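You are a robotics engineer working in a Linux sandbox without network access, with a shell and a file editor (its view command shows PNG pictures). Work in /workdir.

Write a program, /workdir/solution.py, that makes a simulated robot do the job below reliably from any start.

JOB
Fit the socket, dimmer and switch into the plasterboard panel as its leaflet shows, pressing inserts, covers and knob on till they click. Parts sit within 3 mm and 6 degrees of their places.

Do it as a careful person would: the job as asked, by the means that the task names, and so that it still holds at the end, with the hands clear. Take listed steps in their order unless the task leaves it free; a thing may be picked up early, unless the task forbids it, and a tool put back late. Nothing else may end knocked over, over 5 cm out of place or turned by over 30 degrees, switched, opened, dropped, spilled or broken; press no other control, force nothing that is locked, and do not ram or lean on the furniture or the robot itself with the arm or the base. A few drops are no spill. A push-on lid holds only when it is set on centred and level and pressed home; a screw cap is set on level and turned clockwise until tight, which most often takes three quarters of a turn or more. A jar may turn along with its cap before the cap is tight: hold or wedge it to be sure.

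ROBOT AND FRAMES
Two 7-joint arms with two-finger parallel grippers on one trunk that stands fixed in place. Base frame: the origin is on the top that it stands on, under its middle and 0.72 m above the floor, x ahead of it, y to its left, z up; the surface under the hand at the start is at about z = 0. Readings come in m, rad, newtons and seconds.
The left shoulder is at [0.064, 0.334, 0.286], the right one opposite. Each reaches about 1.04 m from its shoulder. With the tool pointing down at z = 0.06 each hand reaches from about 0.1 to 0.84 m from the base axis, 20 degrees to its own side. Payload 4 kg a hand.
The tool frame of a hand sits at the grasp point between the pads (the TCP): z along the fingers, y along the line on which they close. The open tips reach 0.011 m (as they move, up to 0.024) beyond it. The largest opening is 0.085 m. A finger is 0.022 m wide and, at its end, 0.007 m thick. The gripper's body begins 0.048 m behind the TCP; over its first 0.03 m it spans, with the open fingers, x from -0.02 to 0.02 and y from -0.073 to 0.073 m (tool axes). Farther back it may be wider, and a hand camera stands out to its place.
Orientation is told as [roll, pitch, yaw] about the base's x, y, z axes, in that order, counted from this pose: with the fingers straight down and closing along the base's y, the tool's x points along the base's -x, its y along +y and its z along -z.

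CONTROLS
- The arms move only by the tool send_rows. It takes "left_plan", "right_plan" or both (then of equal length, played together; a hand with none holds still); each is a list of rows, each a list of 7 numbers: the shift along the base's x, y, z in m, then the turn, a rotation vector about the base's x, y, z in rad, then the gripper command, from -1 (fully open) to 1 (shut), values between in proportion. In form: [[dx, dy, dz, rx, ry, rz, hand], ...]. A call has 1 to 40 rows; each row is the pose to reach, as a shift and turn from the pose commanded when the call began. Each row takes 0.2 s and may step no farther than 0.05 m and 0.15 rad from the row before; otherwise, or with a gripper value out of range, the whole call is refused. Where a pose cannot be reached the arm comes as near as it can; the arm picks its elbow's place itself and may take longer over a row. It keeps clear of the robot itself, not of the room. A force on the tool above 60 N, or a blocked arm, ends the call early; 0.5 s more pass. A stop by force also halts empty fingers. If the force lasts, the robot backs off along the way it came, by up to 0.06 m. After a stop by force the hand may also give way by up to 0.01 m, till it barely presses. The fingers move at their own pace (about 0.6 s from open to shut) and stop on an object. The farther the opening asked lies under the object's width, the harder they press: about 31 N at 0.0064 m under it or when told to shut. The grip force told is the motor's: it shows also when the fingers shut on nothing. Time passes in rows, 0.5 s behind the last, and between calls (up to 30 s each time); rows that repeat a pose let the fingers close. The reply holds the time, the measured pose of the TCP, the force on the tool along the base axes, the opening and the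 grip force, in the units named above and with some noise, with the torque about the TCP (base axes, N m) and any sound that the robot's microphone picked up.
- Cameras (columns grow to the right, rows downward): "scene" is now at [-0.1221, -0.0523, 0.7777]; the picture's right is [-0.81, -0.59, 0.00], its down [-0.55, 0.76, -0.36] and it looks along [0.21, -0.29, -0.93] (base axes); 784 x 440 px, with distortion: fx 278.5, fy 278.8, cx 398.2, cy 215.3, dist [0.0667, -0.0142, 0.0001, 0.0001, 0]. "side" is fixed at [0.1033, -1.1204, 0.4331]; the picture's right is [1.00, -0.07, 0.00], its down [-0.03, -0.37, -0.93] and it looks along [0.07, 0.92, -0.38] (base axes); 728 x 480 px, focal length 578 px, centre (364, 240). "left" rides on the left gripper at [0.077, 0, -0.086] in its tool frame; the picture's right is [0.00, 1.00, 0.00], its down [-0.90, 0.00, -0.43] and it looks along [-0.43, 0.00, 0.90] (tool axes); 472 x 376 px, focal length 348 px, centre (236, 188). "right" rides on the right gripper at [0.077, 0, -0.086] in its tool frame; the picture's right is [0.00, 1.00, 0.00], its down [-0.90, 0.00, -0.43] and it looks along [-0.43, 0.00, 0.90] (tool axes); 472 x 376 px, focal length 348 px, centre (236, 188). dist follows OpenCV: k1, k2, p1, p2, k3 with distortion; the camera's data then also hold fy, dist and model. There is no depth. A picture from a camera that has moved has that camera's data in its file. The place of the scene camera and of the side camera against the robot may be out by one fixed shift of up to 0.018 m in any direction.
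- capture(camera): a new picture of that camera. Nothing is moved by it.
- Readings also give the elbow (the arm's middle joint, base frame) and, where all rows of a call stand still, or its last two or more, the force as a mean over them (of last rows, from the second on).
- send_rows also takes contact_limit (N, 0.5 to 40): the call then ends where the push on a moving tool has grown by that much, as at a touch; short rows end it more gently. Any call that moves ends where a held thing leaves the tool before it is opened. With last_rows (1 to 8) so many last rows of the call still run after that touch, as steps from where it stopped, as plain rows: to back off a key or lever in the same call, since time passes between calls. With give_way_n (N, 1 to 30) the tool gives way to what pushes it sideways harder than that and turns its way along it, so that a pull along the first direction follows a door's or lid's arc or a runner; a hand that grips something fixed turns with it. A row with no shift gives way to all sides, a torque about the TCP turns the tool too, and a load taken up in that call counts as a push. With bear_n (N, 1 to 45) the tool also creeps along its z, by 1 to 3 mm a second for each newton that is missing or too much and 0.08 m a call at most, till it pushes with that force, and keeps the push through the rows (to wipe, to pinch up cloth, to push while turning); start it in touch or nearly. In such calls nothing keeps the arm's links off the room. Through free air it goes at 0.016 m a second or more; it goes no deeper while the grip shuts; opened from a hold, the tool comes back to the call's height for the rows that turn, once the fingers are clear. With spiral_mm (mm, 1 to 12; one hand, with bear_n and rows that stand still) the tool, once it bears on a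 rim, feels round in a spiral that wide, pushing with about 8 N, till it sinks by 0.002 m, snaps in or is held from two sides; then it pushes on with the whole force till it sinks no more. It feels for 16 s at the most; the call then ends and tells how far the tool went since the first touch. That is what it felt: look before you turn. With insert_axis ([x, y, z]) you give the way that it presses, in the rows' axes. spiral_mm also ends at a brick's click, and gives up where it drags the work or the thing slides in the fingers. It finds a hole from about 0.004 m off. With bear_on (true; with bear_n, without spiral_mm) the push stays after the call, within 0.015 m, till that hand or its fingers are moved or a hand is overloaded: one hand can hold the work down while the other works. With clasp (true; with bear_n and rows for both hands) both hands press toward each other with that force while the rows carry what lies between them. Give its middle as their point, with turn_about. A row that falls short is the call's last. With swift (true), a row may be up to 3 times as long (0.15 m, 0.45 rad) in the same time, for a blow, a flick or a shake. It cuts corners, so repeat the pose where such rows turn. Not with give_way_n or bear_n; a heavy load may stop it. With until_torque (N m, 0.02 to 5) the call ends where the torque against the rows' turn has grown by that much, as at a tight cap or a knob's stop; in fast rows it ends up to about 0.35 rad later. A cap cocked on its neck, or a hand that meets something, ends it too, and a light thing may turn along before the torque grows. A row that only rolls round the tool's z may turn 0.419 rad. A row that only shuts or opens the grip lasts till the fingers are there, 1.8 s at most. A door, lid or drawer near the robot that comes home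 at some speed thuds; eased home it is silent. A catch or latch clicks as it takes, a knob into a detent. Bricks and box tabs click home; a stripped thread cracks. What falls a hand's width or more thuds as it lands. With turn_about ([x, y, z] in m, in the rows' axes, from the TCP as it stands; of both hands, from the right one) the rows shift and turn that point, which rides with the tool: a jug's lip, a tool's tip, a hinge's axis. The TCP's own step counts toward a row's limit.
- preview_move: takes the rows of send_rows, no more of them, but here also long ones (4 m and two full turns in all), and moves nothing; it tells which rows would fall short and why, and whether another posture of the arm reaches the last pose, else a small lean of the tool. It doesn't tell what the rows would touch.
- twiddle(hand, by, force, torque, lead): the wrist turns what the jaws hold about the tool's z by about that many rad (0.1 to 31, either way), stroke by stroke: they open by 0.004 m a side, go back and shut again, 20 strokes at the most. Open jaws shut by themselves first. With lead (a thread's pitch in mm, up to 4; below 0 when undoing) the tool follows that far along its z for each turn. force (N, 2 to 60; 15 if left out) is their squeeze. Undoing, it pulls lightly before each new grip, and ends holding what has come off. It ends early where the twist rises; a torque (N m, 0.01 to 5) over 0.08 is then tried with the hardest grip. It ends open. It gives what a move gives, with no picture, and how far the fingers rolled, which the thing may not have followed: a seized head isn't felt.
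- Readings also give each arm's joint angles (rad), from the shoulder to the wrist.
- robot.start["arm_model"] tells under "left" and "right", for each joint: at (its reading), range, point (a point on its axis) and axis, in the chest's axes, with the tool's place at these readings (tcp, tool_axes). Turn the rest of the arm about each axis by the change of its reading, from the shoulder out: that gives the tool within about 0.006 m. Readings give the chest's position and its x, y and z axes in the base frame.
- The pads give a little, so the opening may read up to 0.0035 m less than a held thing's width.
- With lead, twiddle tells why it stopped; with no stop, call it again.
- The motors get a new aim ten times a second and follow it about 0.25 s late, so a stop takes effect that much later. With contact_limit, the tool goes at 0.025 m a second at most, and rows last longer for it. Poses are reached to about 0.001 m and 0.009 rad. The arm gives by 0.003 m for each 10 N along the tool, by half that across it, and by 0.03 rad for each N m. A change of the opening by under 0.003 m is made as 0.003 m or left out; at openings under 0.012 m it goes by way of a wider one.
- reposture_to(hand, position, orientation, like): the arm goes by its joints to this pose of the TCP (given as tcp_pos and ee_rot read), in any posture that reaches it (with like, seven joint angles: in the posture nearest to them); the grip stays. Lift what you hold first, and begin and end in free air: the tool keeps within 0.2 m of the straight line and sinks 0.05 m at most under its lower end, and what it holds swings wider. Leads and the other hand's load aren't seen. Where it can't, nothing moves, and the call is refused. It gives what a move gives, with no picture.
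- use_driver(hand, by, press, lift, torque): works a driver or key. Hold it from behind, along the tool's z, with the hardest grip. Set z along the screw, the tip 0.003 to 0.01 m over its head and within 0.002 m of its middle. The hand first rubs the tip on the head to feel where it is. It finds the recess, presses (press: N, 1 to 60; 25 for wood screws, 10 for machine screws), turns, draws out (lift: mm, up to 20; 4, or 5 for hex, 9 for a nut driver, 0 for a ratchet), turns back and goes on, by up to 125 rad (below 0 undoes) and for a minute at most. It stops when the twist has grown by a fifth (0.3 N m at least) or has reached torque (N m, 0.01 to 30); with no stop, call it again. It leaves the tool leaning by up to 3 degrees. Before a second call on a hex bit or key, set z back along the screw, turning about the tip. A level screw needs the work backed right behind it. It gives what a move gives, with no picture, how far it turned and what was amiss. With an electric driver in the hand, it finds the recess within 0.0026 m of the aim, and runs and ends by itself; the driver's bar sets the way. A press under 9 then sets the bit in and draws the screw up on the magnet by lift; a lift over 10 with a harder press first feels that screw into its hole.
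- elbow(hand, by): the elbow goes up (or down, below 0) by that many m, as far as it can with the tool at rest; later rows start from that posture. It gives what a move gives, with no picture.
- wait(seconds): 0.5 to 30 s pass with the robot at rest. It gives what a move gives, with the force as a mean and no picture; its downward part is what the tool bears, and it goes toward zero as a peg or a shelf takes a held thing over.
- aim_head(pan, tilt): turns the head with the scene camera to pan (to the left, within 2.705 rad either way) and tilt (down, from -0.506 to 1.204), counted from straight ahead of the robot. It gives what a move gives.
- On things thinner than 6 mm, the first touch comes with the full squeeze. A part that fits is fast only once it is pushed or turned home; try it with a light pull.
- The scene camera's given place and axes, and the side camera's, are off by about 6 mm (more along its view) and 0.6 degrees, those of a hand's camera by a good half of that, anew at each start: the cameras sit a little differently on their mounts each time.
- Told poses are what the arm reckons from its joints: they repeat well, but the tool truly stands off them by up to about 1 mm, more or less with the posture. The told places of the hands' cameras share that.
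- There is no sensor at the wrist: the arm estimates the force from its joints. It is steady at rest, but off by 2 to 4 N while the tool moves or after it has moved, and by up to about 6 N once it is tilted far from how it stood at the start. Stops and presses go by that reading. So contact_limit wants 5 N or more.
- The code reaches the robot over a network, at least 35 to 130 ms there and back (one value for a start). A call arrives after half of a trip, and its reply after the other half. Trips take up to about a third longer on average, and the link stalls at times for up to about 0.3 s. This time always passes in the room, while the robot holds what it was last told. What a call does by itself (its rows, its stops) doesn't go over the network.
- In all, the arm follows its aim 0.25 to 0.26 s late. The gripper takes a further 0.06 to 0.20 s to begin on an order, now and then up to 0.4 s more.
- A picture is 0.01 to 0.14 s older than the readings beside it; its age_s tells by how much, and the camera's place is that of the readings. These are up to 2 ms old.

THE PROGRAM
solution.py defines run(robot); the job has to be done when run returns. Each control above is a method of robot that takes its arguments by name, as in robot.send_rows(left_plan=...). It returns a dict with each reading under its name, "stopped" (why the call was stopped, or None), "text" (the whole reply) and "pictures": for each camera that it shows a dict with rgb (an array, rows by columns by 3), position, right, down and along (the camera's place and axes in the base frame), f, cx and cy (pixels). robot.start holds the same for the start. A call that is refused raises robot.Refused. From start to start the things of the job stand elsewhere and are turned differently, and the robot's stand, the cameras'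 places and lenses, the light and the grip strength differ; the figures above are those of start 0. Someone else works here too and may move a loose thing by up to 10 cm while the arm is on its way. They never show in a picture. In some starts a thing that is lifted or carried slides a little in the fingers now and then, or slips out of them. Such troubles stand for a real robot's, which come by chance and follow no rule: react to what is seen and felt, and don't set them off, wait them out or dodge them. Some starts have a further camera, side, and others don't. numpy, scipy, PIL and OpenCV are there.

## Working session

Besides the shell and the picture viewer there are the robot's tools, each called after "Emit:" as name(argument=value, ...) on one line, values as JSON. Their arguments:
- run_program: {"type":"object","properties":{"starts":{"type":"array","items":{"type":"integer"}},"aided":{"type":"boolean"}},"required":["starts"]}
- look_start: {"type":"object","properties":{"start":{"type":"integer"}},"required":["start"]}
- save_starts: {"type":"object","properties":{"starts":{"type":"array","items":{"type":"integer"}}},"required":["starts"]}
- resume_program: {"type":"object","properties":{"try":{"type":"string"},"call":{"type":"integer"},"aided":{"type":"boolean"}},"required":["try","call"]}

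Start 0 reads:
time: 0.0
left_tcp_pos: [0.4578, -0.0384, 0.3677]
left_ee_rot: [0.002, 0.004, -0.002]
left_ft_force: [0.0, 0.0, 0.0]
left_moment: [0.0, 0.0, 0.0]
left_opening: 0.0852
left_finger_force: 0.1
left_joint angles: [0.792, 0.581, 0.11, 0.864, -0.061, 1.703, 2.435]
left_elbow: [0.226, 0.1689, 0.6371]
right_tcp_pos: [0.1707, -0.662, 0.3392]
right_ee_rot: [0.0, 0.0, 0.0]
right_ft_force: [0.0, 0.0, 0.0]
right_moment: [0.0, 0.0, 0.0]
right_opening: 0.0852
right_finger_force: 0.1
right_joint angles: [-0.791, 0.094, 0.515, 1.665, -0.047, 1.395, -1.829]
right_elbow: [0.086, -0.3649, 0.7041]
chest position: [0.0001, -0.0, 0.2857]
chest axes: [[1.0, -0.0002, 0.0], [0.0002, 1.0, 0.0], [0.0, 0.0, 1.0]]
head pan, tilt: [-0.944, 1.201]
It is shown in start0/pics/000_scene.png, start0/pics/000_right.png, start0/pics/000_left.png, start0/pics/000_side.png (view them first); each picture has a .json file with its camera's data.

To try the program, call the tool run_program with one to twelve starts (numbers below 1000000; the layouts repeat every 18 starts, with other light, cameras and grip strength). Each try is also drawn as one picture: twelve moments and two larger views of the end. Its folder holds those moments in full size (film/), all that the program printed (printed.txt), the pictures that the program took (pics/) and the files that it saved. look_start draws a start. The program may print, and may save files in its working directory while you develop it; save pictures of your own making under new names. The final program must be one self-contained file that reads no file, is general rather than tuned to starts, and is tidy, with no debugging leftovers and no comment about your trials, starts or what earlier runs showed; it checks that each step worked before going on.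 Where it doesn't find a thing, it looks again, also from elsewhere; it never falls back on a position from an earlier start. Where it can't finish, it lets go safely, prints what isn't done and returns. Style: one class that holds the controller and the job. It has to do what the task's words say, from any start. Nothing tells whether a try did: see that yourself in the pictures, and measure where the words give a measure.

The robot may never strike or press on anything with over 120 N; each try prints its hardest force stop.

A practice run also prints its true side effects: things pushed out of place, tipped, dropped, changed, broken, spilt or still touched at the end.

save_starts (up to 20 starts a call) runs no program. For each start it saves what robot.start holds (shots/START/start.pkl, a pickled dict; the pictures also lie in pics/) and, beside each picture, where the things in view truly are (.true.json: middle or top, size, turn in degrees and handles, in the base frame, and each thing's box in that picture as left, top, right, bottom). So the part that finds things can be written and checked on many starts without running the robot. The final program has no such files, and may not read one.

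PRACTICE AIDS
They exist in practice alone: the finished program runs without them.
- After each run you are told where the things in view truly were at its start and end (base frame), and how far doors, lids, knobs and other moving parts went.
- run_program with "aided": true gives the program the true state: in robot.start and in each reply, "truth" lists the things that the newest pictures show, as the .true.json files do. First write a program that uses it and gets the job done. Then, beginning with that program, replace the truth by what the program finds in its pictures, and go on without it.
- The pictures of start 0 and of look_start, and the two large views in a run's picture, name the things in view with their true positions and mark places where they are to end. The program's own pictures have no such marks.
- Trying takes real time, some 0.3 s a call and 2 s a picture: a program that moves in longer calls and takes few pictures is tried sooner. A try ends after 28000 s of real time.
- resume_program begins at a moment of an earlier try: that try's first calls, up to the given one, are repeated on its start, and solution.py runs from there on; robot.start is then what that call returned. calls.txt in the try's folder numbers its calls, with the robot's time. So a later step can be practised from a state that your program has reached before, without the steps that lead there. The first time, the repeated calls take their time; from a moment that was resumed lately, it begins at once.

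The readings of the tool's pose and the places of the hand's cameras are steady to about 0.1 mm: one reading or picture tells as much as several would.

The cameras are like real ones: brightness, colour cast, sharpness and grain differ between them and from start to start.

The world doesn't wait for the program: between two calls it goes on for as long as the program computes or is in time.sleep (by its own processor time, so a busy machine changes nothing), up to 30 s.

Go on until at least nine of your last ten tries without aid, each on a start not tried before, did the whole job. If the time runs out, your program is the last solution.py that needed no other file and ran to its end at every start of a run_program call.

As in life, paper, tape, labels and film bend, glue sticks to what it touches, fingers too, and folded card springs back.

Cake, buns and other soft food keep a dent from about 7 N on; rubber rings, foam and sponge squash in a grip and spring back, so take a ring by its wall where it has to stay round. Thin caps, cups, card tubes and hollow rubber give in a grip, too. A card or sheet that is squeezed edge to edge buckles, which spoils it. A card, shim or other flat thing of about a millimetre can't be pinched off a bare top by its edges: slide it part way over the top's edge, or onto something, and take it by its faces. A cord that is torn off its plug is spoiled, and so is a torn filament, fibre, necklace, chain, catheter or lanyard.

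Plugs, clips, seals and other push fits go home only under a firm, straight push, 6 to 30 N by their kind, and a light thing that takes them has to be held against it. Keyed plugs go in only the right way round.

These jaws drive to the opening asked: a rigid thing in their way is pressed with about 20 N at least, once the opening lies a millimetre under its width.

```bash
cd /workdir; ls -laR . | head -50; cat start0/pics/*.json; nproc; free -g; python3 -c "import cv2, scipy, numpy; print(cv2.__version__, scipy.__version__, numpy.__version__)"; python3 --version
```

```text
.:
total 16
drwxr-xr-x  4 agent agent 4096 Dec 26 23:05 .
drwxr-xr-x 22 root  root  4096 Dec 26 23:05 ..
drwxr-xr-x  2 agent agent 4096 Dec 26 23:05 pics
drwxr-xr-x  3 agent agent 4096 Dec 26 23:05 start0

./pics:
total 8
drwxr-xr-x 2 agent agent 4096 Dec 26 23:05 .
drwxr-xr-x 4 agent agent 4096 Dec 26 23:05 ..

./start0:
total 12
drwxr-xr-x 3 agent agent 4096 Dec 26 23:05 .
drwxr-xr-x 4 agent agent 4096 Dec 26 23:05 ..
drwxr-xr-x 2 agent agent 4096 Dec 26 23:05 pics

./start0/pics:
total 1544
drwxr-xr-x 2 agent agent   4096 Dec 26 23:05 .
drwxr-xr-x 3 agent agent   4096 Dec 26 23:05 ..
-rw-r--r-- 1 agent agent    197 Jan  1  1970 000_left.json
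-rw-r--r-- 1 agent agent 234409 Jan  1  1970 000_left.png
-rw-r--r-- 1 agent agent    192 Jan  1  1970 000_right.json
-rw-r--r-- 1 agent agent 242633 Jan  1  1970 000_right.png
-rw-r--r-- 1 agent agent    275 Jan  1  1970 000_scene.json
-rw-r--r-- 1 agent agent 508162 Jan  1  1970 000_scene.png
-rw-r--r-- 1 agent agent    199 Jan  1  1970 000_side.json
-rw-r--r-- 1 agent agent 557764 Jan  1  1970 000_side.png
{"position": [0.3815, -0.0385, 0.4543], "right": [-0.0003, 1.0, 0.0014], "down": [0.9047, -0.0003, 0.4262], "along": [0.4262, 0.0014, -0.9047], "f": 348.1, "cx": 236.0, "cy": 188.0, "age_s": 0.045}{"position": [0.094, -0.6623, 0.4257], "right": [-0.0006, 1.0, 0.0], "down": [0.9035, 0.0006, 0.4286], "along": [0.4286, 0.0002, -0.9035], "f": 348.1, "cx": 236.0, "cy": 188.0, "age_s": 0.026}{"position": [-0.1221, -0.0523, 0.7777], "right": [-0.81, -0.5864, 0.0], "down": [-0.5465, 0.755, -0.3624], "along": [0.2125, -0.2935, -0.932], "f": 278.5, "cx": 398.2, "cy": 215.3, "fy": 278.8, "dist": [0.0667, -0.0142, 0.0001, 0.0001, 0], "model": "radial", "age_s": 0.017}{"position": [0.1033, -1.1204, 0.4331], "right": [0.9974, -0.0716, 0.0], "down": [-0.0269, -0.3749, -0.9267], "along": [0.0663, 0.9243, -0.3759], "f": 578.2, "cx": 364.0, "cy": 240.0, "age_s": 0.024}2
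               total        used        free      shared  buff/cache   available
Mem:               3           0           3           0           0           3
Swap:              0           0           0
4.12.0 1.16.1 2.3.5
Python 3.13.15
```

View /workdir/start0/pics/000_scene.png

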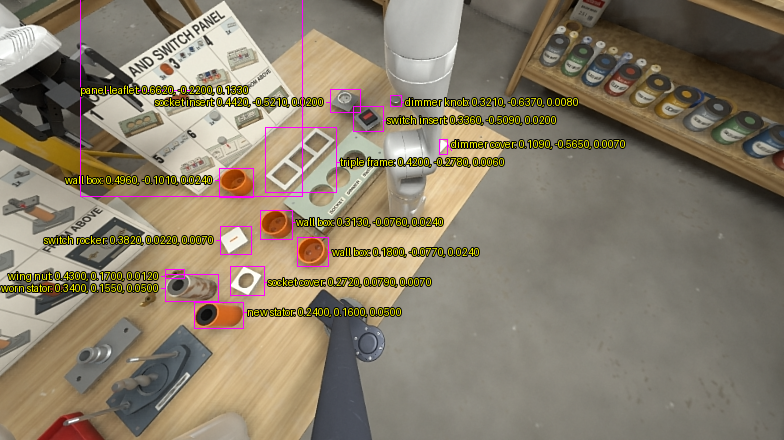

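View /workdir/start0/pics/000_right.png

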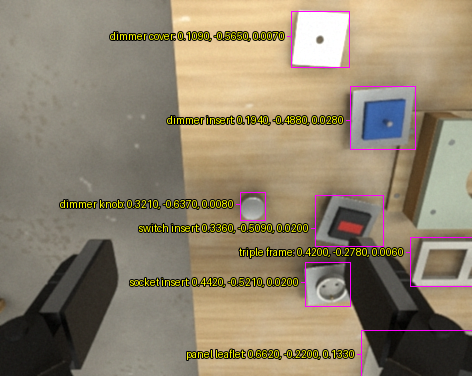

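View /workdir/start0/pics/000_left.png

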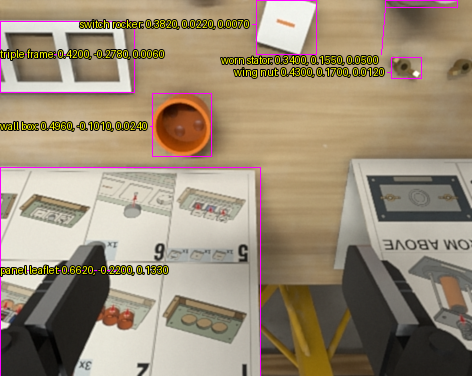

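View /workdir/start0/pics/000_side.png

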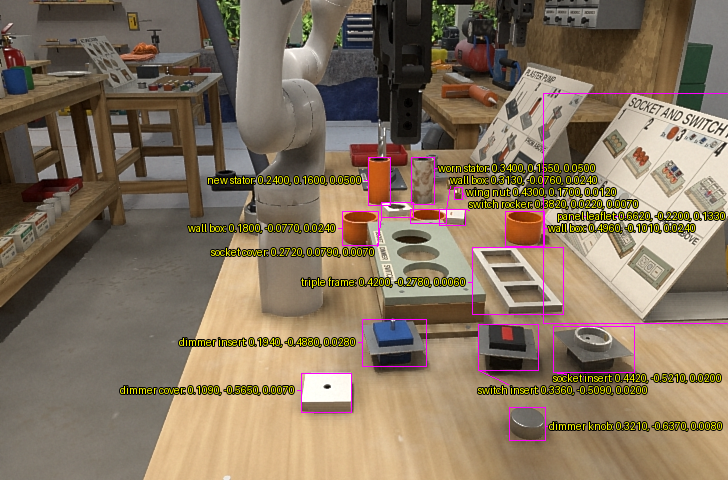

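Emit:
save_starts(starts=[0,1,2,3,4,5,6,7,8,9,10,11,12,13,14,15,16,17])

```text
shots/0: start.pkl, pics/000_scene.true.json, pics/000_right.true.json, pics/000_left.true.json, pics/000_side.true.json
shots/1: start.pkl, pics/000_scene.true.json, pics/000_right.true.json, pics/000_left.true.json, pics/000_side.true.json
shots/2: start.pkl, pics/000_scene.true.json, pics/000_right.true.json, pics/000_left.true.json, pics/000_side.true.json
shots/3: start.pkl, pics/000_scene.true.json, pics/000_right.true.json, pics/000_left.true.json, pics/000_side.true.json
shots/4: start.pkl, pics/000_scene.true.json, pics/000_right.true.json, pics/000_left.true.json, pics/000_side.true.json
shots/5: start.pkl, pics/000_scene.true.json, pics/000_right.true.json, pics/000_left.true.json, pics/000_side.true.json
shots/6: start.pkl, pics/000_scene.true.json, pics/000_right.true.json, pics/000_left.true.json, pics/000_side.true.json
shots/7: start.pkl, pics/000_scene.true.json, pics/000_right.true.json, pics/000_left.true.json, pics/000_side.true.json
shots/8: start.pkl, pics/000_scene.true.json, pics/000_right.true.json, pics/000_left.true.json, pics/000_side.true.json
shots/9: start.pkl, pics/000_scene.true.json, pics/000_right.true.json, pics/000_left.true.json, pics/000_side.true.json
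shots/10: start.pkl, pics/000_scene.true.json, pics/000_right.true.json, pics/000_left.true.json, pics/000_side.true.json
shots/11: start.pkl, pics/000_scene.true.json, pics/000_right.true.json, pics/000_left.true.json, pics/000_side.true.json
shots/12: start.pkl, pics/000_scene.true.json, pics/000_right.true.json, pics/000_left.true.json, pics/000_side.true.json
shots/13: start.pkl, pics/000_scene.true.json, pics/000_right.true.json, pics/000_left.true.json, pics/000_side.true.json
shots/14: start.pkl, pics/000_scene.true.json, pics/000_right.true.json, pics/000_left.true.json, pics/000_side.true.json
shots/15: start.pkl, pics/000_scene.true.json, pics/000_right.true.json, pics/000_left.true.json, pics/000_side.true.json
shots/16: start.pkl, pics/000_scene.true.json, pics/000_right.true.json, pics/000_left.true.json, pics/000_side.true.json
shots/17: start.pkl, pics/000_scene.true.json, pics/000_right.true.json, pics/000_left.true.json, pics/000_side.true.json
```

Emit:
look_start(start=1)

```text
time: 0.0
left_tcp_pos: [0.5417, -0.0437, 0.2988]
left_ee_rot: [0.0, 0.0, 0.0]
left_ft_force: [0.0, 0.0, 0.0]
left_moment: [0.0, 0.0, 0.0]
left_opening: 0.0853
left_finger_force: 0.1
left_joint angles: [0.679, 0.78, 0.061, 0.716, -0.044, 1.646, 2.505]
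left_elbow: [0.294, 0.1481, 0.5848]
right_tcp_pos: [0.3999, -0.4832, 0.292]
right_ee_rot: [0.0, 0.0, -0.002]
right_ft_force: [0.0, 0.0, 0.0]
right_moment: [0.0, 0.0, 0.0]
right_opening: 0.0853
right_finger_force: 0.0
right_joint angles: [0.244, 0.211, 0.826, 1.733, -0.162, 1.267, -2.524]
right_elbow: [0.1522, -0.3151, 0.6959]
chest position: [-0.0001, 0.0001, 0.2857]
chest axes: [[1.0, -0.0002, 0.0], [0.0002, 1.0, 0.0], [0.0, 0.0, 1.0]]
head pan, tilt: [-0.445, 1.131]
pictures: runs/002_start1/pics/000_scene.png, runs/002_start1/pics/000_right.png, runs/002_start1/pics/000_left.png, runs/002_start1/pics/000_side.png
```

```bash
cd /workdir; ls shots/0 shots/0/pics; cat shots/0/pics/000_scene.true.json; echo; cat shots/0/pics/000_right.true.json; python3 -c "
import pickle
d=pickle.load(open('shots/0/start.pkl','rb'))
for k,v in d.items():
    if k=='pictures':
        for c,p in v.items(): print(c,{a:(b if a!='rgb' else b.shape) for a,b in p.items()})
    else: print(k,':',v)
"
```

```text
shots/0:
pics
start.pkl

shots/0/pics:
000_left.json
000_left.png
000_left.true.json
000_right.json
000_right.png
000_right.true.json
000_scene.json
000_scene.png
000_scene.true.json
000_side.json
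000_side.png
000_side.true.json
{"time_s": 0.0, "things": [{"name": "wall box", "centre": [0.18, -0.077, 0.024], "size": [0.067, 0.067, 0.047], "yaw": -109.0, "tilt": 0, "foot_top_z": [0.0, 0.047], "box": [297, 237, 328, 266]}, {"name": "wall box", "centre": [0.313, -0.076, 0.024], "size": [0.067, 0.067, 0.047], "yaw": -74.0, "tilt": 0, "foot_top_z": [0.0, 0.047], "box": [260, 210, 292, 239]}, {"name": "wall box", "centre": [0.496, -0.101, 0.024], "size": [0.067, 0.067, 0.047], "yaw": -74.0, "tilt": 0, "foot_top_z": [0.0, 0.047], "box": [219, 168, 253, 197]}, {"name": "triple frame", "centre": [0.42, -0.278, 0.006], "size": [0.223, 0.081, 0.012], "yaw": -90.0, "tilt": 0, "foot_top_z": [0.0, 0.012], "box": [265, 127, 336, 192]}, {"name": "socket insert", "centre": [0.442, -0.521, 0.02], "size": [0.07, 0.07, 0.04], "yaw": -82.0, "tilt": 0, "foot_top_z": [0.0, 0.04], "box": [330, 89, 360, 112]}, {"name": "dimmer insert", "centre": [0.194, -0.488, 0.028], "size": [0.07, 0.07, 0.055], "yaw": -86.0, "tilt": 0, "foot_top_z": [0.0, 0.055]}, {"name": "switch insert", "centre": [0.336, -0.509, 0.02], "size": [0.07, 0.07, 0.04], "yaw": -104.0, "tilt": 0, "foot_top_z": [0.0, 0.04], "box": [353, 106, 383, 131]}, {"name": "socket cover", "centre": [0.272, 0.079, 0.007], "size": [0.055, 0.055, 0.014], "yaw": -79.0, "tilt": 0, "foot_top_z": [0.0, 0.014], "box": [230, 266, 264, 295]}, {"name": "dimmer cover", "centre": [0.109, -0.565, 0.007], "size": [0.055, 0.055, 0.014], "yaw": -94.0, "tilt": 0, "foot_top_z": [0.0, 0.014], "box": [439, 139, 447, 154]}, {"name": "switch rocker", "centre": [0.382, 0.022, 0.007], "size": [0.055, 0.055, 0.014], "yaw": -106.0, "tilt": 0, "foot_top_z": [0.0, 0.014], "box": [220, 226, 251, 254]}, {"name": "dimmer knob", "centre": [0.321, -0.637, 0.008], "size":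 [0.035, 0.035, 0.016], "yaw": -76.0, "tilt": 0, "foot_top_z": [0.0, 0.016], "box": [390, 95, 401, 106]}, {"name": "worn stator", "centre": [0.34, 0.155, 0.05], "size": [0.05, 0.05, 0.1], "yaw": -90.0, "tilt": 0, "foot_top_z": [0.0, 0.1], "box": [165, 274, 218, 301]}, {"name": "panel leaflet", "centre": [0.662, -0.22, 0.133], "size": [0.42, 0.193, 0.265], "yaw": -91.0, "tilt": 0, "foot_top_z": [0.0, 0.265], "box": [80, -4, 302, 196]}, {"name": "wing nut", "centre": [0.43, 0.17, 0.012], "size": [0.039, 0.017, 0.023], "yaw": -120.0, "tilt": 0, "foot_top_z": [0.0, 0.023], "box": [165, 269, 184, 278]}, {"name": "new stator", "centre": [0.24, 0.16, 0.05], "size": [0.05, 0.05, 0.1], "yaw": -90.0, "tilt": 0, "foot_top_z": [0.0, 0.1], "box": [194, 302, 243, 328]}]}
{"time_s": 0.0, "things": [{"name": "wall box", "centre": [0.18, -0.077, 0.024], "size": [0.067, 0.067, 0.047], "yaw": -109.0, "tilt": 0, "foot_top_z": [0.0, 0.047]}, {"name": "wall box", "centre": [0.313, -0.076, 0.024], "size": [0.067, 0.067, 0.047], "yaw": -74.0, "tilt": 0, "foot_top_z": [0.0, 0.047]}, {"name": "wall box", "centre": [0.496, -0.101, 0.024], "size": [0.067, 0.067, 0.047], "yaw": -74.0, "tilt": 0, "foot_top_z": [0.0, 0.047]}, {"name": "triple frame", "centre": [0.42, -0.278, 0.006], "size": [0.223, 0.081, 0.012], "yaw": -90.0, "tilt": 0, "foot_top_z": [0.0, 0.012], "box": [410, 237, 472, 286]}, {"name": "socket insert", "centre": [0.442, -0.521, 0.02], "size": [0.07, 0.07, 0.04], "yaw": -82.0, "tilt": 0, "foot_top_z": [0.0, 0.04], "box": [305, 262, 350, 306]}, {"name": "dimmer insert", "centre": [0.194, -0.488, 0.028], "size": [0.07, 0.07, 0.055], "yaw": -86.0, "tilt": 0, "foot_top_z": [0.0, 0.055], "box": [350, 86, 415, 149]}, {"name": "switch insert", "centre": [0.336, -0.509, 0.02], "size": [0.07,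 0.07, 0.04], "yaw": -104.0, "tilt": 0, "foot_top_z": [0.0, 0.04], "box": [315, 195, 383, 246]}, {"name": "socket cover", "centre": [0.272, 0.079, 0.007], "size": [0.055, 0.055, 0.014], "yaw": -79.0, "tilt": 0, "foot_top_z": [0.0, 0.014]}, {"name": "dimmer cover", "centre": [0.109, -0.565, 0.007], "size": [0.055, 0.055, 0.014], "yaw": -94.0, "tilt": 0, "foot_top_z": [0.0, 0.014], "box": [291, 11, 349, 67]}, {"name": "switch rocker", "centre": [0.382, 0.022, 0.007], "size": [0.055, 0.055, 0.014], "yaw": -106.0, "tilt": 0, "foot_top_z": [0.0, 0.014]}, {"name": "dimmer knob", "centre": [0.321, -0.637, 0.008], "size": [0.035, 0.035, 0.016], "yaw": -76.0, "tilt": 0, "foot_top_z": [0.0, 0.016], "box": [240, 192, 265, 220]}, {"name": "worn stator", "centre": [0.34, 0.155, 0.05], "size": [0.05, 0.05, 0.1], "yaw": -90.0, "tilt": 0, "foot_top_z": [0.0, 0.1]}, {"name": "panel leaflet", "centre": [0.662, -0.22, 0.133], "size": [0.42, 0.193, 0.265], "yaw": -91.0, "tilt": 0, "foot_top_z": [0.0, 0.265], "box": [361, 330, 472, 376]}, {"name": "wing nut", "centre": [0.43, 0.17, 0.012], "size": [0.039, 0.017, 0.023], "yaw": -120.0, "tilt": 0, "foot_top_z": [0.0, 0.023]}, {"name": "new stator", "centre": [0.24, 0.16, 0.05], "size": [0.05, 0.05, 0.1], "yaw": -90.0, "tilt": 0, "foot_top_z": [0.0, 0.1]}]}stopped : None
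text : time: 0.0
left_tcp_pos: [0.4578, -0.0384, 0.3677]
left_ee_rot: [0.002, 0.004, -0.002]
left_ft_force: [0.0, 0.0, 0.0]
left_moment: [0.0, 0.0, 0.0]
left_opening: 0.0852
left_finger_force: 0.1
left_joint angles: [0.792, 0.581, 0.11, 0.864, -0.061, 1.703, 2.435]
left_elbow: [0.226, 0.1689, 0.6371]
right_tcp_pos: [0.1707, -0.662, 0.3392]
right_ee_rot: [0.0, 0.0, 0.0]
right_ft_force: [0.0, 0.0, 0.0]
right_moment: [0.0, 0.0, 0.0]
right_opening: 0.0852
right_finger_force: 0.1
right_joint angles: [-0.791, 0.094, 0.515, 1.665, -0.047, 1.395, -1.829]
right_elbow: [0.086, -0.3649, 0.7041]
chest position: [0.0001, -0.0, 0.2857]
chest axes: [[1.0, -0.0002, 0.0], [0.0002, 1.0, 0.0], [0.0, 0.0, 1.0]]
head pan, tilt: [-0.944, 1.201]
time : 0.0
left_tcp_pos : [0.4578, -0.0384, 0.3677]
left_ee_rot : [0.002, 0.004, -0.002]
left_ft_force : [0.0, 0.0, 0.0]
left_moment : [0.0, 0.0, 0.0]
left_opening : 0.0852
left_finger_force : 0.1
left_joint angles : [0.792, 0.581, 0.11, 0.864, -0.061, 1.703, 2.435]
left_elbow : [0.226, 0.1689, 0.6371]
right_tcp_pos : [0.1707, -0.662, 0.3392]
right_ee_rot : [0.0, 0.0, 0.0]
right_ft_force : [0.0, 0.0, 0.0]
right_moment : [0.0, 0.0, 0.0]
right_opening : 0.0852
right_finger_force : 0.1
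right_joint angles : [-0.791, 0.094, 0.515, 1.665, -0.047, 1.395, -1.829]
right_elbow : [0.086, -0.3649, 0.7041]
chest position : [0.0001, -0.0, 0.2857]
chest axes : [[1.0, -0.0002, 0.0], [0.0002, 1.0, 0.0], [0.0, 0.0, 1.0]]
head pan, tilt : [-0.944, 1.201]
scene {'position': array([-0.1221, -0.0523,  0.7777]), 'right': array([-0.81  , -0.5864,  0.    ]), 'down': array([-0.5465,  0.755 , -0.3624]), 'along': array([ 0.2125, -0.2935, -0.932 ]), 'f': 278.5, 'cx': 398.2, 'cy': 215.3, 'fy': 278.8, 'dist': array([ 0.0667, -0.0142,  0.0001,  0.0001,  0.    ]), 'model': 'radial', 'age_s': 0.017, 'rgb': (440, 784, 3)}
right {'position': array([ 0.094 , -0.6623,  0.4257]), 'right': array([-6.e-04,  1.e+00,  0.e+00]), 'down': array([9.035e-01, 6.000e-04, 4.286e-01]), 'along': array([ 4.286e-01,  2.000e-04, -9.035e-01]), 'f': 348.1, 'cx': 236.0, 'cy': 188.0, 'age_s': 0.026, 'rgb': (376, 472, 3)}
left {'position': array([ 0.3815, -0.0385,  0.4543]), 'right': array([-3.0e-04,  1.0e+00,  1.4e-03]), 'down': array([ 9.047e-01, -3.000e-04,  4.262e-01]), 'along': array([ 0.4262,  0.0014, -0.9047]), 'f': 348.1, 'cx': 236.0, 'cy': 188.0, 'age_s': 0.045, 'rgb': (376, 472, 3)}
side {'position': array([ 0.1033, -1.1204,  0.4331]), 'right': array([ 0.9974, -0.0716,  0.    ]), 'down': array([-0.0269, -0.3749, -0.9267]), 'along': array([ 0.0663,  0.9243, -0.3759]), 'f': 578.2, 'cx': 364.0, 'cy': 240.0, 'age_s': 0.024, 'rgb': (480, 728, 3)}
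arm_model : {'left': {'at': [0.79186, 0.58067, 0.10943, 0.86394, -0.06144, 1.70257, 2.43421], 'range': [[-3.05433, 3.05433], [-2.19911, 2.19911], [-3.05433, 3.05433], [0.03491, 2.53073], [-3.05433, 3.05433], [-2.04204, 2.04204], [-3.05433, 3.05433]], 'point': [[0.06, 0.33, -0.1283], [0.0638, 0.3338, 0.0], [0.1495, 0.2561, 0.1759], [0.2264, 0.1691, 0.3514], [0.3794, 0.0298, 0.3778], [0.4591, -0.0386, 0.3914], [0.4585, -0.0385, 0.224]], 'axis': [[0.0, 0.0, -1.0], [0.7116, 0.7026, 0.0], [0.3854, -0.3904, 0.8361], [0.6432, 0.7634, 0.0599], [0.7534, -0.6449, 0.1283], [0.6504, 0.7596, -0.001], [-0.003, 0.0013, -1.0]], 'slides': [False, False, False, False, False, False, False], 'tcp': [0.458, -0.0383, 0.0819], 'tool_axes': [[-1.0, 0.0007, 0.003], [0.0007, 1.0, 0.0013], [-0.003, 0.0013, -1.0]]}, 'right': {'at': [-0.79133, 0.09425, 0.51505, 1.66574, -0.04677, 1.39434, -1.82893], 'range': [[-3.05433, 3.05433], [-2.19911, 2.19911], [-3.05433, 3.05433], [0.03491, 2.53073], [-3.05433, 3.05433], [-2.04204, 2.04204], [-3.05433, 3.05433]], 'point': [[0.06, -0.33, -0.1283], [0.0562, -0.3338, 0.0], [0.0655, -0.3523, 0.2095], [0.0856, -0.3647, 0.4186], [0.1441, -0.5614, 0.3817], [0.1709, -0.6622, 0.3631], [0.171, -0.6621, 0.1956]], 'axis': [[0.0, 0.0, 1.0], [0.7113, 0.7029, 0.0], [-0.0661, 0.0669, -0.9956], [0.9637, 0.2629, -0.0463], [-0.2512, 0.9518, 0.1758], [0.9669, 0.2552, -0.0003], [0.0003, -0.0003, 1.0]], 'slides': [False, False, False, False, False, False, False], 'tcp': [0.1709, -0.6621, 0.0536], 'tool_axes': [[-1.0, 0.0, 0.0003], [0.0, 1.0, 0.0003], [-0.0003, 0.0003, -1.0]]}}
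```

View /workdir/runs/002_start1/pics/000_scene.png

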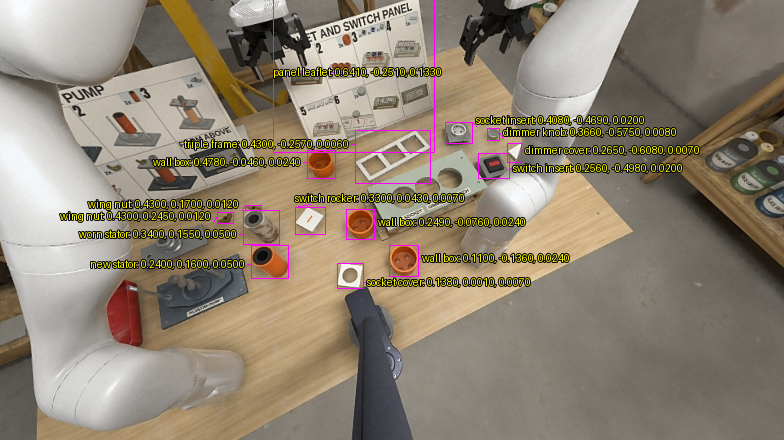

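View /workdir/runs/002_start1/pics/000_side.png

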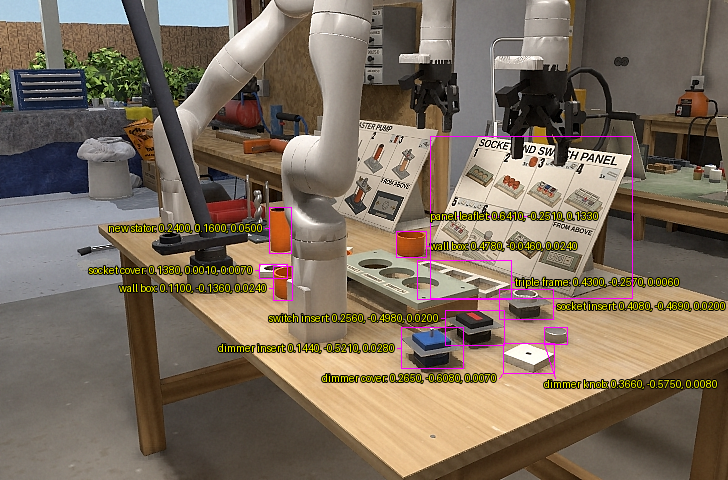

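```bash
cd /workdir; cat > tab.py <<'E'
import json,glob,pickle
import numpy as np
from PIL import Image
for s in range(18):
    T={}
    for f in glob.glob(f'shots/{s}/pics/*.true.json'):
        for t in json.load(open(f))['things']:
            T[(t['name'],tuple(t['centre']))]=t
    d=pickle.load(open(f'shots/{s}/start.pkl','rb'))
    print('start',s,list(d['pictures']),d['left_tcp_pos'],d['right_tcp_pos'],d['head pan, tilt'],d['chest position'], d['pictures']['scene']['position'], d['pictures']['scene']['rgb'].shape, d['pictures']['right']['rgb'].shape,d['pictures']['right']['f'])
    for k in sorted(T):
        t=T[k]
        if 'stator' in k[0] or 'wing' in k[0]: continue
        print('   ',t['name'],t['centre'],t['yaw'],t['size'] if s==0 or 'panel' in k[0] else '', {a:b for a,b in t.items() if a not in('name','centre','yaw','size','tilt','foot_top_z','box')} or '')
for g in range(3):
    im=Image.new('RGB',(784*2,440*3))
    for i in range(6):
        im.paste(Image.open(f'shots/{g*6+i}/pics/000_scene.png'),((i%2)*784,(i//2)*440))
    im.save(f'pics/m{g}.png')
E
python3 tab.py
```

```text
start 0 ['scene', 'right', 'left', 'side'] [0.4578, -0.0384, 0.3677] [0.1707, -0.662, 0.3392] [-0.944, 1.201] [0.0001, -0.0, 0.2857] [-0.1221 -0.0523  0.7777] (440, 784, 3) (376, 472, 3) 348.1
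    dimmer cover [0.109, -0.565, 0.007] -94.0 [0.055, 0.055, 0.014] 
    dimmer insert [0.194, -0.488, 0.028] -86.0 [0.07, 0.07, 0.055] 
    dimmer knob [0.321, -0.637, 0.008] -76.0 [0.035, 0.035, 0.016] 
    panel leaflet [0.662, -0.22, 0.133] -91.0 [0.42, 0.193, 0.265] 
    socket cover [0.272, 0.079, 0.007] -79.0 [0.055, 0.055, 0.014] 
    socket insert [0.442, -0.521, 0.02] -82.0 [0.07, 0.07, 0.04] 
    switch insert [0.336, -0.509, 0.02] -104.0 [0.07, 0.07, 0.04] 
    switch rocker [0.382, 0.022, 0.007] -106.0 [0.055, 0.055, 0.014] 
    triple frame [0.42, -0.278, 0.006] -90.0 [0.223, 0.081, 0.012] 
    wall box [0.18, -0.077, 0.024] -109.0 [0.067, 0.067, 0.047] 
    wall box [0.313, -0.076, 0.024] -74.0 [0.067, 0.067, 0.047] 
    wall box [0.496, -0.101, 0.024] -74.0 [0.067, 0.067, 0.047] 
start 1 ['scene', 'right', 'left', 'side'] [0.5417, -0.0437, 0.2988] [0.3999, -0.4832, 0.292] [-0.445, 1.131] [-0.0001, 0.0001, 0.2857] [-0.0959 -0.0307  0.7824] (440, 784, 3) (376, 472, 3) 348.1
    dimmer cover [0.265, -0.608, 0.007] -81.0  
    dimmer insert [0.144, -0.521, 0.028] -103.0  
    dimmer knob [0.366, -0.575, 0.008] -107.0  
    panel leaflet [0.641, -0.251, 0.133] -89.0 [0.42, 0.193, 0.265] 
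    socket cover [0.138, 0.001, 0.007] -122.0  
    socket insert [0.408, -0.469, 0.02] -107.0  
    switch insert [0.256, -0.498, 0.02] -99.0  
    switch rocker [0.33, 0.043, 0.007] -54.0  
    triple frame [0.43, -0.257, 0.006] -82.0  
    wall box [0.11, -0.136, 0.024] -94.0  
    wall box [0.249, -0.076, 0.024] -69.0  
    wall box [0.478, -0.046, 0.024] -104.0  
start 2 ['scene', 'right', 'left', 'side'] [0.4578, -0.0463, 0.3681] [0.4317, -0.616, 0.2671] [-0.524, 1.192] [-0.0001, -0.0001, 0.2859] [-0.1035 -0.0327  0.7782] (440, 784, 3) (376, 472, 3) 348.1
    dimmer cover [0.149, -0.601, 0.007] -91.0  
    dimmer insert [0.181, -0.51, 0.028] -94.0  
    dimmer knob [0.34, -0.607, 0.008] -58.0  
    panel leaflet [0.606, -0.352, 0.133] -93.0 [0.42, 0.193, 0.265] 
    socket cover [0.153, 0.079, 0.007] -100.0  
    socket insert [0.378, -0.472, 0.02] -118.0  
    switch insert [0.276, -0.482, 0.02] -94.0  
    switch rocker [0.348, 0.022, 0.007] -99.0  
    triple frame [0.424, -0.291, 0.006] -94.0  
    wall box [0.148, -0.066, 0.024] -122.0  
    wall box [0.318, -0.076, 0.024] -90.0  
    wall box [0.458, -0.045, 0.024] -82.0  
start 3 ['scene', 'right', 'left', 'side'] [0.4582, -0.0403, 0.3684] [0.3983, -0.4842, 0.3576] [-0.466, 1.094] [-0.0001, -0.0, 0.2858] [-0.0934 -0.0335  0.7851] (440, 784, 3) (376, 472, 3) 348.1
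    dimmer cover [0.138, -0.598, 0.007] -91.0  
    dimmer insert [0.217, -0.481, 0.028] -65.0  
    dimmer knob [0.416, -0.568, 0.008] -115.0  
    panel leaflet [0.624, -0.385, 0.133] -93.0 [0.42, 0.193, 0.265] 
    socket cover [0.197, 0.076, 0.007] -96.0  
    socket insert [0.433, -0.464, 0.02] -91.0  
    switch insert [0.331, -0.526, 0.02] -79.0  
    switch rocker [0.314, 0.064, 0.007] -118.0  
    triple frame [0.416, -0.281, 0.006] -96.0  
    wall box [0.142, -0.029, 0.024] -87.0  
    wall box [0.25, -0.056, 0.024] -80.0  
    wall box [0.429, -0.077, 0.024] -74.0  
start 4 ['scene', 'right', 'left', 'side'] [0.5439, -0.0124, 0.301] [0.4253, -0.4869, 0.3245] [-0.817, 1.093] [-0.0001, 0.0001, 0.2856] [-0.109  -0.0543  0.7852] (440, 784, 3) (376, 472, 3) 348.1
    dimmer cover [0.151, -0.632, 0.007] -63.0  
    dimmer insert [0.205, -0.502, 0.028] -72.0  
    dimmer knob [0.359, -0.651, 0.008] -68.0  
    panel leaflet [0.609, -0.284, 0.133] -90.0 [0.42, 0.193, 0.265] 
    pump leaflet [0.649, 0.335, 0.133] -90.0  
    socket cover [0.228, 0.039, 0.007] -116.0  
    socket insert [0.411, -0.572, 0.02] -93.0  
    switch insert [0.314, -0.523, 0.02] -72.0  
    switch rocker [0.329, 0.063, 0.007] -83.0  
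    triple frame [0.398, -0.269, 0.006] -77.0  
    wall box [0.224, -0.07, 0.024] -82.0  
    wall box [0.316, -0.04, 0.024] -94.0  
    wall box [0.422, 0.001, 0.024] -118.0  
start 5 ['scene', 'right', 'left', 'side'] [0.4589, -0.0321, 0.3686] [0.3923, -0.4892, 0.3651] [-0.426, 1.098] [0.0001, 0.0001, 0.2858] [-0.0925 -0.0306  0.7848] (440, 784, 3) (376, 472, 3) 348.1
    dimmer cover [0.245, -0.615, 0.007] -56.0  
    dimmer insert [0.2, -0.519, 0.028] -102.0  
    dimmer knob [0.385, -0.595, 0.008] -96.0  
    panel leaflet [0.654, -0.256, 0.133] -87.0 [0.42, 0.193, 0.265] 
    socket cover [0.156, 0.09, 0.007] -56.0  
    socket insert [0.443, -0.448, 0.02] -94.0  
    switch insert [0.316, -0.475, 0.02] -75.0  
    switch rocker [0.383, 0.005, 0.007] -95.0  
    triple frame [0.372, -0.255, 0.006] -91.0  
    wall box [0.137, -0.076, 0.024] -67.0  
    wall box [0.286, -0.037, 0.024] -103.0  
    wall box [0.475, -0.162, 0.024] -83.0  
start 6 ['scene', 'right', 'left', 'side'] [0.4595, -0.0207, 0.3684] [0.4023, -0.5994, 0.337] [-0.836, 1.059] [0.0002, -0.0001, 0.2859] [-0.108  -0.0575  0.7877] (440, 784, 3) (376, 472, 3) 348.1
    dimmer cover [0.293, -0.646, 0.007] -98.0  
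    dimmer insert [0.128, -0.524, 0.028] -120.0  
    dimmer knob [0.412, -0.617, 0.008] -86.0  
    panel leaflet [0.614, -0.32, 0.133] -96.0 [0.42, 0.193, 0.265] 
    socket cover [0.118, 0.009, 0.007] -104.0  
    socket insert [0.404, -0.492, 0.02] -108.0  
    switch insert [0.283, -0.513, 0.02] -113.0  
    switch rocker [0.367, 0.049, 0.007] -80.0  
    triple frame [0.425, -0.243, 0.006] -86.0  
    wall box [0.102, -0.103, 0.024] -100.0  
    wall box [0.241, -0.052, 0.024] -104.0  
    wall box [0.465, -0.031, 0.024] -129.0  
start 7 ['scene', 'right', 'left', 'side'] [0.5352, -0.0939, 0.2849] [0.3746, -0.5394, 0.3127] [-0.607, 1.127] [0.0001, -0.0, 0.2857] [-0.1013 -0.0407  0.7827] (440, 784, 3) (376, 472, 3) 348.1
    dimmer cover [0.25, -0.601, 0.007] -63.0  
    dimmer insert [0.115, -0.528, 0.028] -59.0  
    dimmer knob [0.335, -0.657, 0.008] -100.0  
    panel leaflet [0.606, -0.246, 0.133] -93.0 [0.42, 0.193, 0.265] 
    socket cover [0.151, 0.04, 0.007] -116.0  
    socket insert [0.383, -0.48, 0.02] -88.0  
    switch insert [0.259, -0.483, 0.02] -81.0  
    switch rocker [0.317, 0.07, 0.007] -55.0  
    triple frame [0.421, -0.286, 0.006] -86.0  
    wall box [0.218, -0.06, 0.024] -80.0  
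    wall box [0.329, -0.056, 0.024] -81.0  
    wall box [0.436, -0.042, 0.024] -116.0  
start 8 ['scene', 'right', 'left', 'side'] [0.4529, -0.0795, 0.3628] [0.4184, -0.6252, 0.2843] [-0.78, 1.047] [0.0001, -0.0001, 0.2859] [-0.1042 -0.0553  0.7887] (440, 784, 3) (376, 472, 3) 348.1
    dimmer cover [0.119, -0.633, 0.007] -70.0  
    dimmer insert [0.088, -0.439, 0.028] -72.0  
    dimmer knob [0.359, -0.583, 0.008] -120.0  
    panel leaflet [0.658, -0.312, 0.133] -91.0 [0.42, 0.193, 0.265] 
    socket cover [0.33, 0.066, 0.007] -120.0  
    socket insert [0.439, -0.564, 0.02] -83.0  
    switch insert [0.329, -0.493, 0.02] -111.0  
    switch rocker [0.241, -0.031, 0.007] -91.0  
    triple frame [0.44, -0.271, 0.006] -126.0  
    wall box [0.128, -0.122, 0.024] -89.0  
    wall box [0.335, -0.038, 0.024] -105.0  
    wall box [0.485, -0.095, 0.024] -90.0  
start 9 ['scene', 'right', 'left', 'side'] [0.4508, -0.0909, 0.3046] [0.3862, -0.4936, 0.3231] [-0.593, 1.103] [-0.0, 0.0001, 0.2858] [-0.0989 -0.0412  0.7844] (440, 784, 3) (376, 472, 3) 348.1
    dimmer cover [0.168, -0.633, 0.007] -102.0  
    dimmer insert [0.148, -0.511, 0.028] -119.0  
    dimmer knob [0.371, -0.652, 0.008] -104.0  
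    panel leaflet [0.629, -0.173, 0.133] -89.0 [0.42, 0.193, 0.265] 
    socket cover [0.113, 0.061, 0.007] -119.0  
    socket insert [0.516, -0.481, 0.02] -106.0  
    switch insert [0.315, -0.532, 0.02] -101.0  
    switch rocker [0.31, 0.039, 0.007] -98.0  
    triple frame [0.436, -0.274, 0.006] -106.0  
    wall box [0.149, -0.064, 0.024] -121.0  
    wall box [0.277, -0.059, 0.024] -111.0  
    wall box [0.413, -0.004, 0.024] -113.0  
start 10 ['scene', 'right', 'left', 'side'] [0.4593, -0.0148, 0.3683] [0.4083, -0.5852, 0.2732] [-0.494, 1.14] [0.0, 0.0001, 0.2859] [-0.0981 -0.0333  0.7818] (440, 784, 3) (376, 472, 3) 348.1
    dimmer cover [0.32, -0.649, 0.007] -95.0  
    dimmer insert [0.144, -0.468, 0.028] -67.0  
    dimmer knob [0.366, -0.534, 0.008] -121.0  
    panel leaflet [0.596, -0.15, 0.133] -85.0 [0.42, 0.193, 0.265] 
    socket cover [0.224, 0.072, 0.007] -108.0  
    socket insert [0.458, -0.546, 0.02] -100.0  
    switch insert [0.246, -0.526, 0.02] -94.0  
    switch rocker [0.361, 0.033, 0.007] -75.0  
    triple frame [0.406, -0.356, 0.006] -81.0  
    wall box [0.122, -0.024, 0.024] -74.0  
    wall box [0.247, -0.057, 0.024] -79.0  
    wall box [0.405, -0.066, 0.024] -58.0  
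start 11 ['scene', 'right', 'left', 'side'] [0.4591, -0.0278, 0.3673] [0.4763, -0.5083, 0.3543] [-0.522, 1.061] [-0.0001, -0.0, 0.2857] [-0.0929 -0.0386  0.7877] (440, 784, 3) (376, 472, 3) 348.1
    dimmer cover [0.173, -0.626, 0.007] -113.0  
    dimmer insert [0.191, -0.481, 0.028] -100.0  
    dimmer knob [0.438, -0.563, 0.008] -65.0  
    panel leaflet [0.621, -0.321, 0.133] -88.0 [0.42, 0.193, 0.265] 
    socket cover [0.243, 0.083, 0.007] -112.0  
    socket insert [0.413, -0.478, 0.02] -76.0  
    switch insert [0.314, -0.525, 0.02] -86.0  
    switch rocker [0.361, 0.052, 0.007] -62.0  
    triple frame [0.413, -0.228, 0.006] -77.0  
    wall box [0.129, -0.036, 0.024] -91.0  
    wall box [0.235, -0.032, 0.024] -100.0  
    wall box [0.425, -0.04, 0.024] -87.0  
start 12 ['scene', 'right', 'left', 'side'] [0.5432, -0.0047, 0.2972] [0.4088, -0.6319, 0.2851] [-0.653, 1.025] [-0.0, -0.0001, 0.286] [-0.0961 -0.0489  0.7905] (440, 784, 3) (376, 472, 3) 348.1
    dimmer cover [0.134, -0.617, 0.007] -97.0  
    dimmer insert [0.143, -0.494, 0.028] -87.0  
    dimmer knob [0.311, -0.652, 0.008] -84.0  
    panel leaflet [0.613, -0.261, 0.133] -95.0 [0.42, 0.193, 0.265] 
    pump leaflet [0.649, 0.335, 0.133] -90.0  
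    socket cover [0.144, 0.073, 0.007] -118.0  
    socket insert [0.43, -0.489, 0.02] -112.0  
    switch insert [0.301, -0.52, 0.02] -99.0  
    switch rocker [0.413, 0.039, 0.007] -83.0  
    triple frame [0.406, -0.264, 0.006] -82.0  
    wall box [0.143, -0.103, 0.024] -122.0  
    wall box [0.308, -0.041, 0.024] -112.0  
    wall box [0.431, -0.083, 0.024] -92.0  
start 13 ['scene', 'right', 'left', 'side'] [0.4566, -0.0528, 0.3683] [0.3924, -0.4672, 0.3119] [-0.775, 1.154] [-0.0001, 0.0001, 0.2857] [-0.1107 -0.0482  0.7808] (440, 784, 3) (376, 472, 3) 348.1
    dimmer cover [0.143, -0.633, 0.007] -65.0  
    dimmer insert [0.151, -0.443, 0.028] -70.0  
    dimmer knob [0.342, -0.63, 0.008] -82.0  
    panel leaflet [0.6, -0.317, 0.133] -95.0 [0.42, 0.193, 0.265] 
    socket cover [0.189, 0.074, 0.007] -80.0  
    socket insert [0.407, -0.552, 0.02] -96.0  
    switch insert [0.258, -0.514, 0.02] -102.0  
    switch rocker [0.356, 0.069, 0.007] -61.0  
    triple frame [0.375, -0.276, 0.006] -89.0  
    wall box [0.174, -0.035, 0.024] -103.0  
    wall box [0.329, -0.036, 0.024] -92.0  
    wall box [0.452, -0.008, 0.024] -72.0  
start 14 ['scene', 'right', 'left', 'side'] [0.454, -0.0726, 0.3682] [0.2081, -0.7817, 0.2782] [-0.784, 1.119] [-0.0002, -0.0001, 0.2857] [-0.1088 -0.051   0.7833] (440, 784, 3) (376, 472, 3) 348.1
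    dimmer cover [0.182, -0.575, 0.007] -92.0  
    dimmer insert [0.123, -0.485, 0.028] -85.0  
    dimmer knob [0.31, -0.605, 0.008] -115.0  
    panel leaflet [0.595, -0.217, 0.133] -94.0 [0.42, 0.193, 0.265] 
    socket cover [0.1, -0.026, 0.007] -73.0  
    socket insert [0.484, -0.533, 0.02] -83.0  
    switch insert [0.325, -0.481, 0.02] -98.0  
    switch rocker [0.388, 0.067, 0.007] -118.0  
    triple frame [0.383, -0.213, 0.006] -96.0  
    wall box [0.122, -0.167, 0.024] -54.0  
    wall box [0.239, -0.073, 0.024] -101.0  
    wall box [0.407, -0.035, 0.024] -76.0  
start 15 ['scene', 'right', 'left', 'side'] [0.4592, -0.0189, 0.3679] [0.1695, -0.6628, 0.3438] [-0.7, 1.185] [-0.0001, -0.0001, 0.2858] [-0.1096 -0.0425  0.7788] (440, 784, 3) (376, 472, 3) 348.1
    dimmer cover [0.221, -0.596, 0.007] -88.0  
    dimmer insert [0.17, -0.504, 0.028] -83.0  
    dimmer knob [0.315, -0.632, 0.008] -95.0  
    panel leaflet [0.656, -0.266, 0.133] -93.0 [0.42, 0.193, 0.265] 
    socket cover [0.247, 0.026, 0.007] -54.0  
    socket insert [0.395, -0.585, 0.02] -85.0  
    switch insert [0.294, -0.497, 0.02] -107.0  
    switch rocker [0.393, 0.051, 0.007] -74.0  
    triple frame [0.409, -0.351, 0.006] -89.0  
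    wall box [0.109, -0.064, 0.024] -97.0  
    wall box [0.287, -0.068, 0.024] -100.0  
    wall box [0.416, -0.037, 0.024] -84.0  
start 16 ['scene', 'right', 'left', 'side'] [0.4544, -0.0667, 0.3679] [0.4828, -0.5359, 0.2855] [-0.445, 1.098] [0.0001, -0.0, 0.2859] [-0.0931 -0.0319  0.7849] (440, 784, 3) (376, 472, 3) 348.1
    dimmer cover [0.196, -0.601, 0.007] -99.0  
    dimmer insert [0.181, -0.495, 0.028] -118.0  
    dimmer knob [0.352, -0.597, 0.008] -116.0  
    panel leaflet [0.628, -0.233, 0.133] -100.0 [0.42, 0.193, 0.265] 
    socket cover [0.175, 0.038, 0.007] -101.0  
    socket insert [0.434, -0.559, 0.02] -73.0  
    switch insert [0.329, -0.503, 0.02] -104.0  
    switch rocker [0.31, 0.063, 0.007] -78.0  
    triple frame [0.402, -0.233, 0.006] -82.0  
    wall box [0.108, -0.063, 0.024] -84.0  
    wall box [0.274, -0.042, 0.024] -107.0  
    wall box [0.408, -0.056, 0.024] -81.0  
start 17 ['scene', 'right', 'left', 'side'] [0.5463, 0.36, 0.2786] [0.4419, -0.1267, 0.3359] [0.115, 1.066] [0.0001, -0.0, 0.2858] [-0.0837  0.0088  0.7872] (440, 784, 3) (376, 472, 3) 348.1
    dimmer cover [0.119, 0.2, 0.007] -169.0  
    dimmer insert [0.251, 0.238, 0.028] -177.0  
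    dimmer knob [0.1, 0.095, 0.008] 176.0  
    socket cover [0.614, 0.148, 0.007] 175.0  
    socket insert [0.102, -0.089, 0.02] -179.0  
    switch insert [0.177, 0.027, 0.02] -175.0  
    switch rocker [0.719, -0.04, 0.007] 164.0  
    triple frame [0.428, -0.035, 0.006] -173.0  
    wall box [0.503, 0.241, 0.024] -166.0  
    wall box [0.604, -0.13, 0.024] 152.0  
    wall box [0.605, 0.054, 0.024] -169.0  
```

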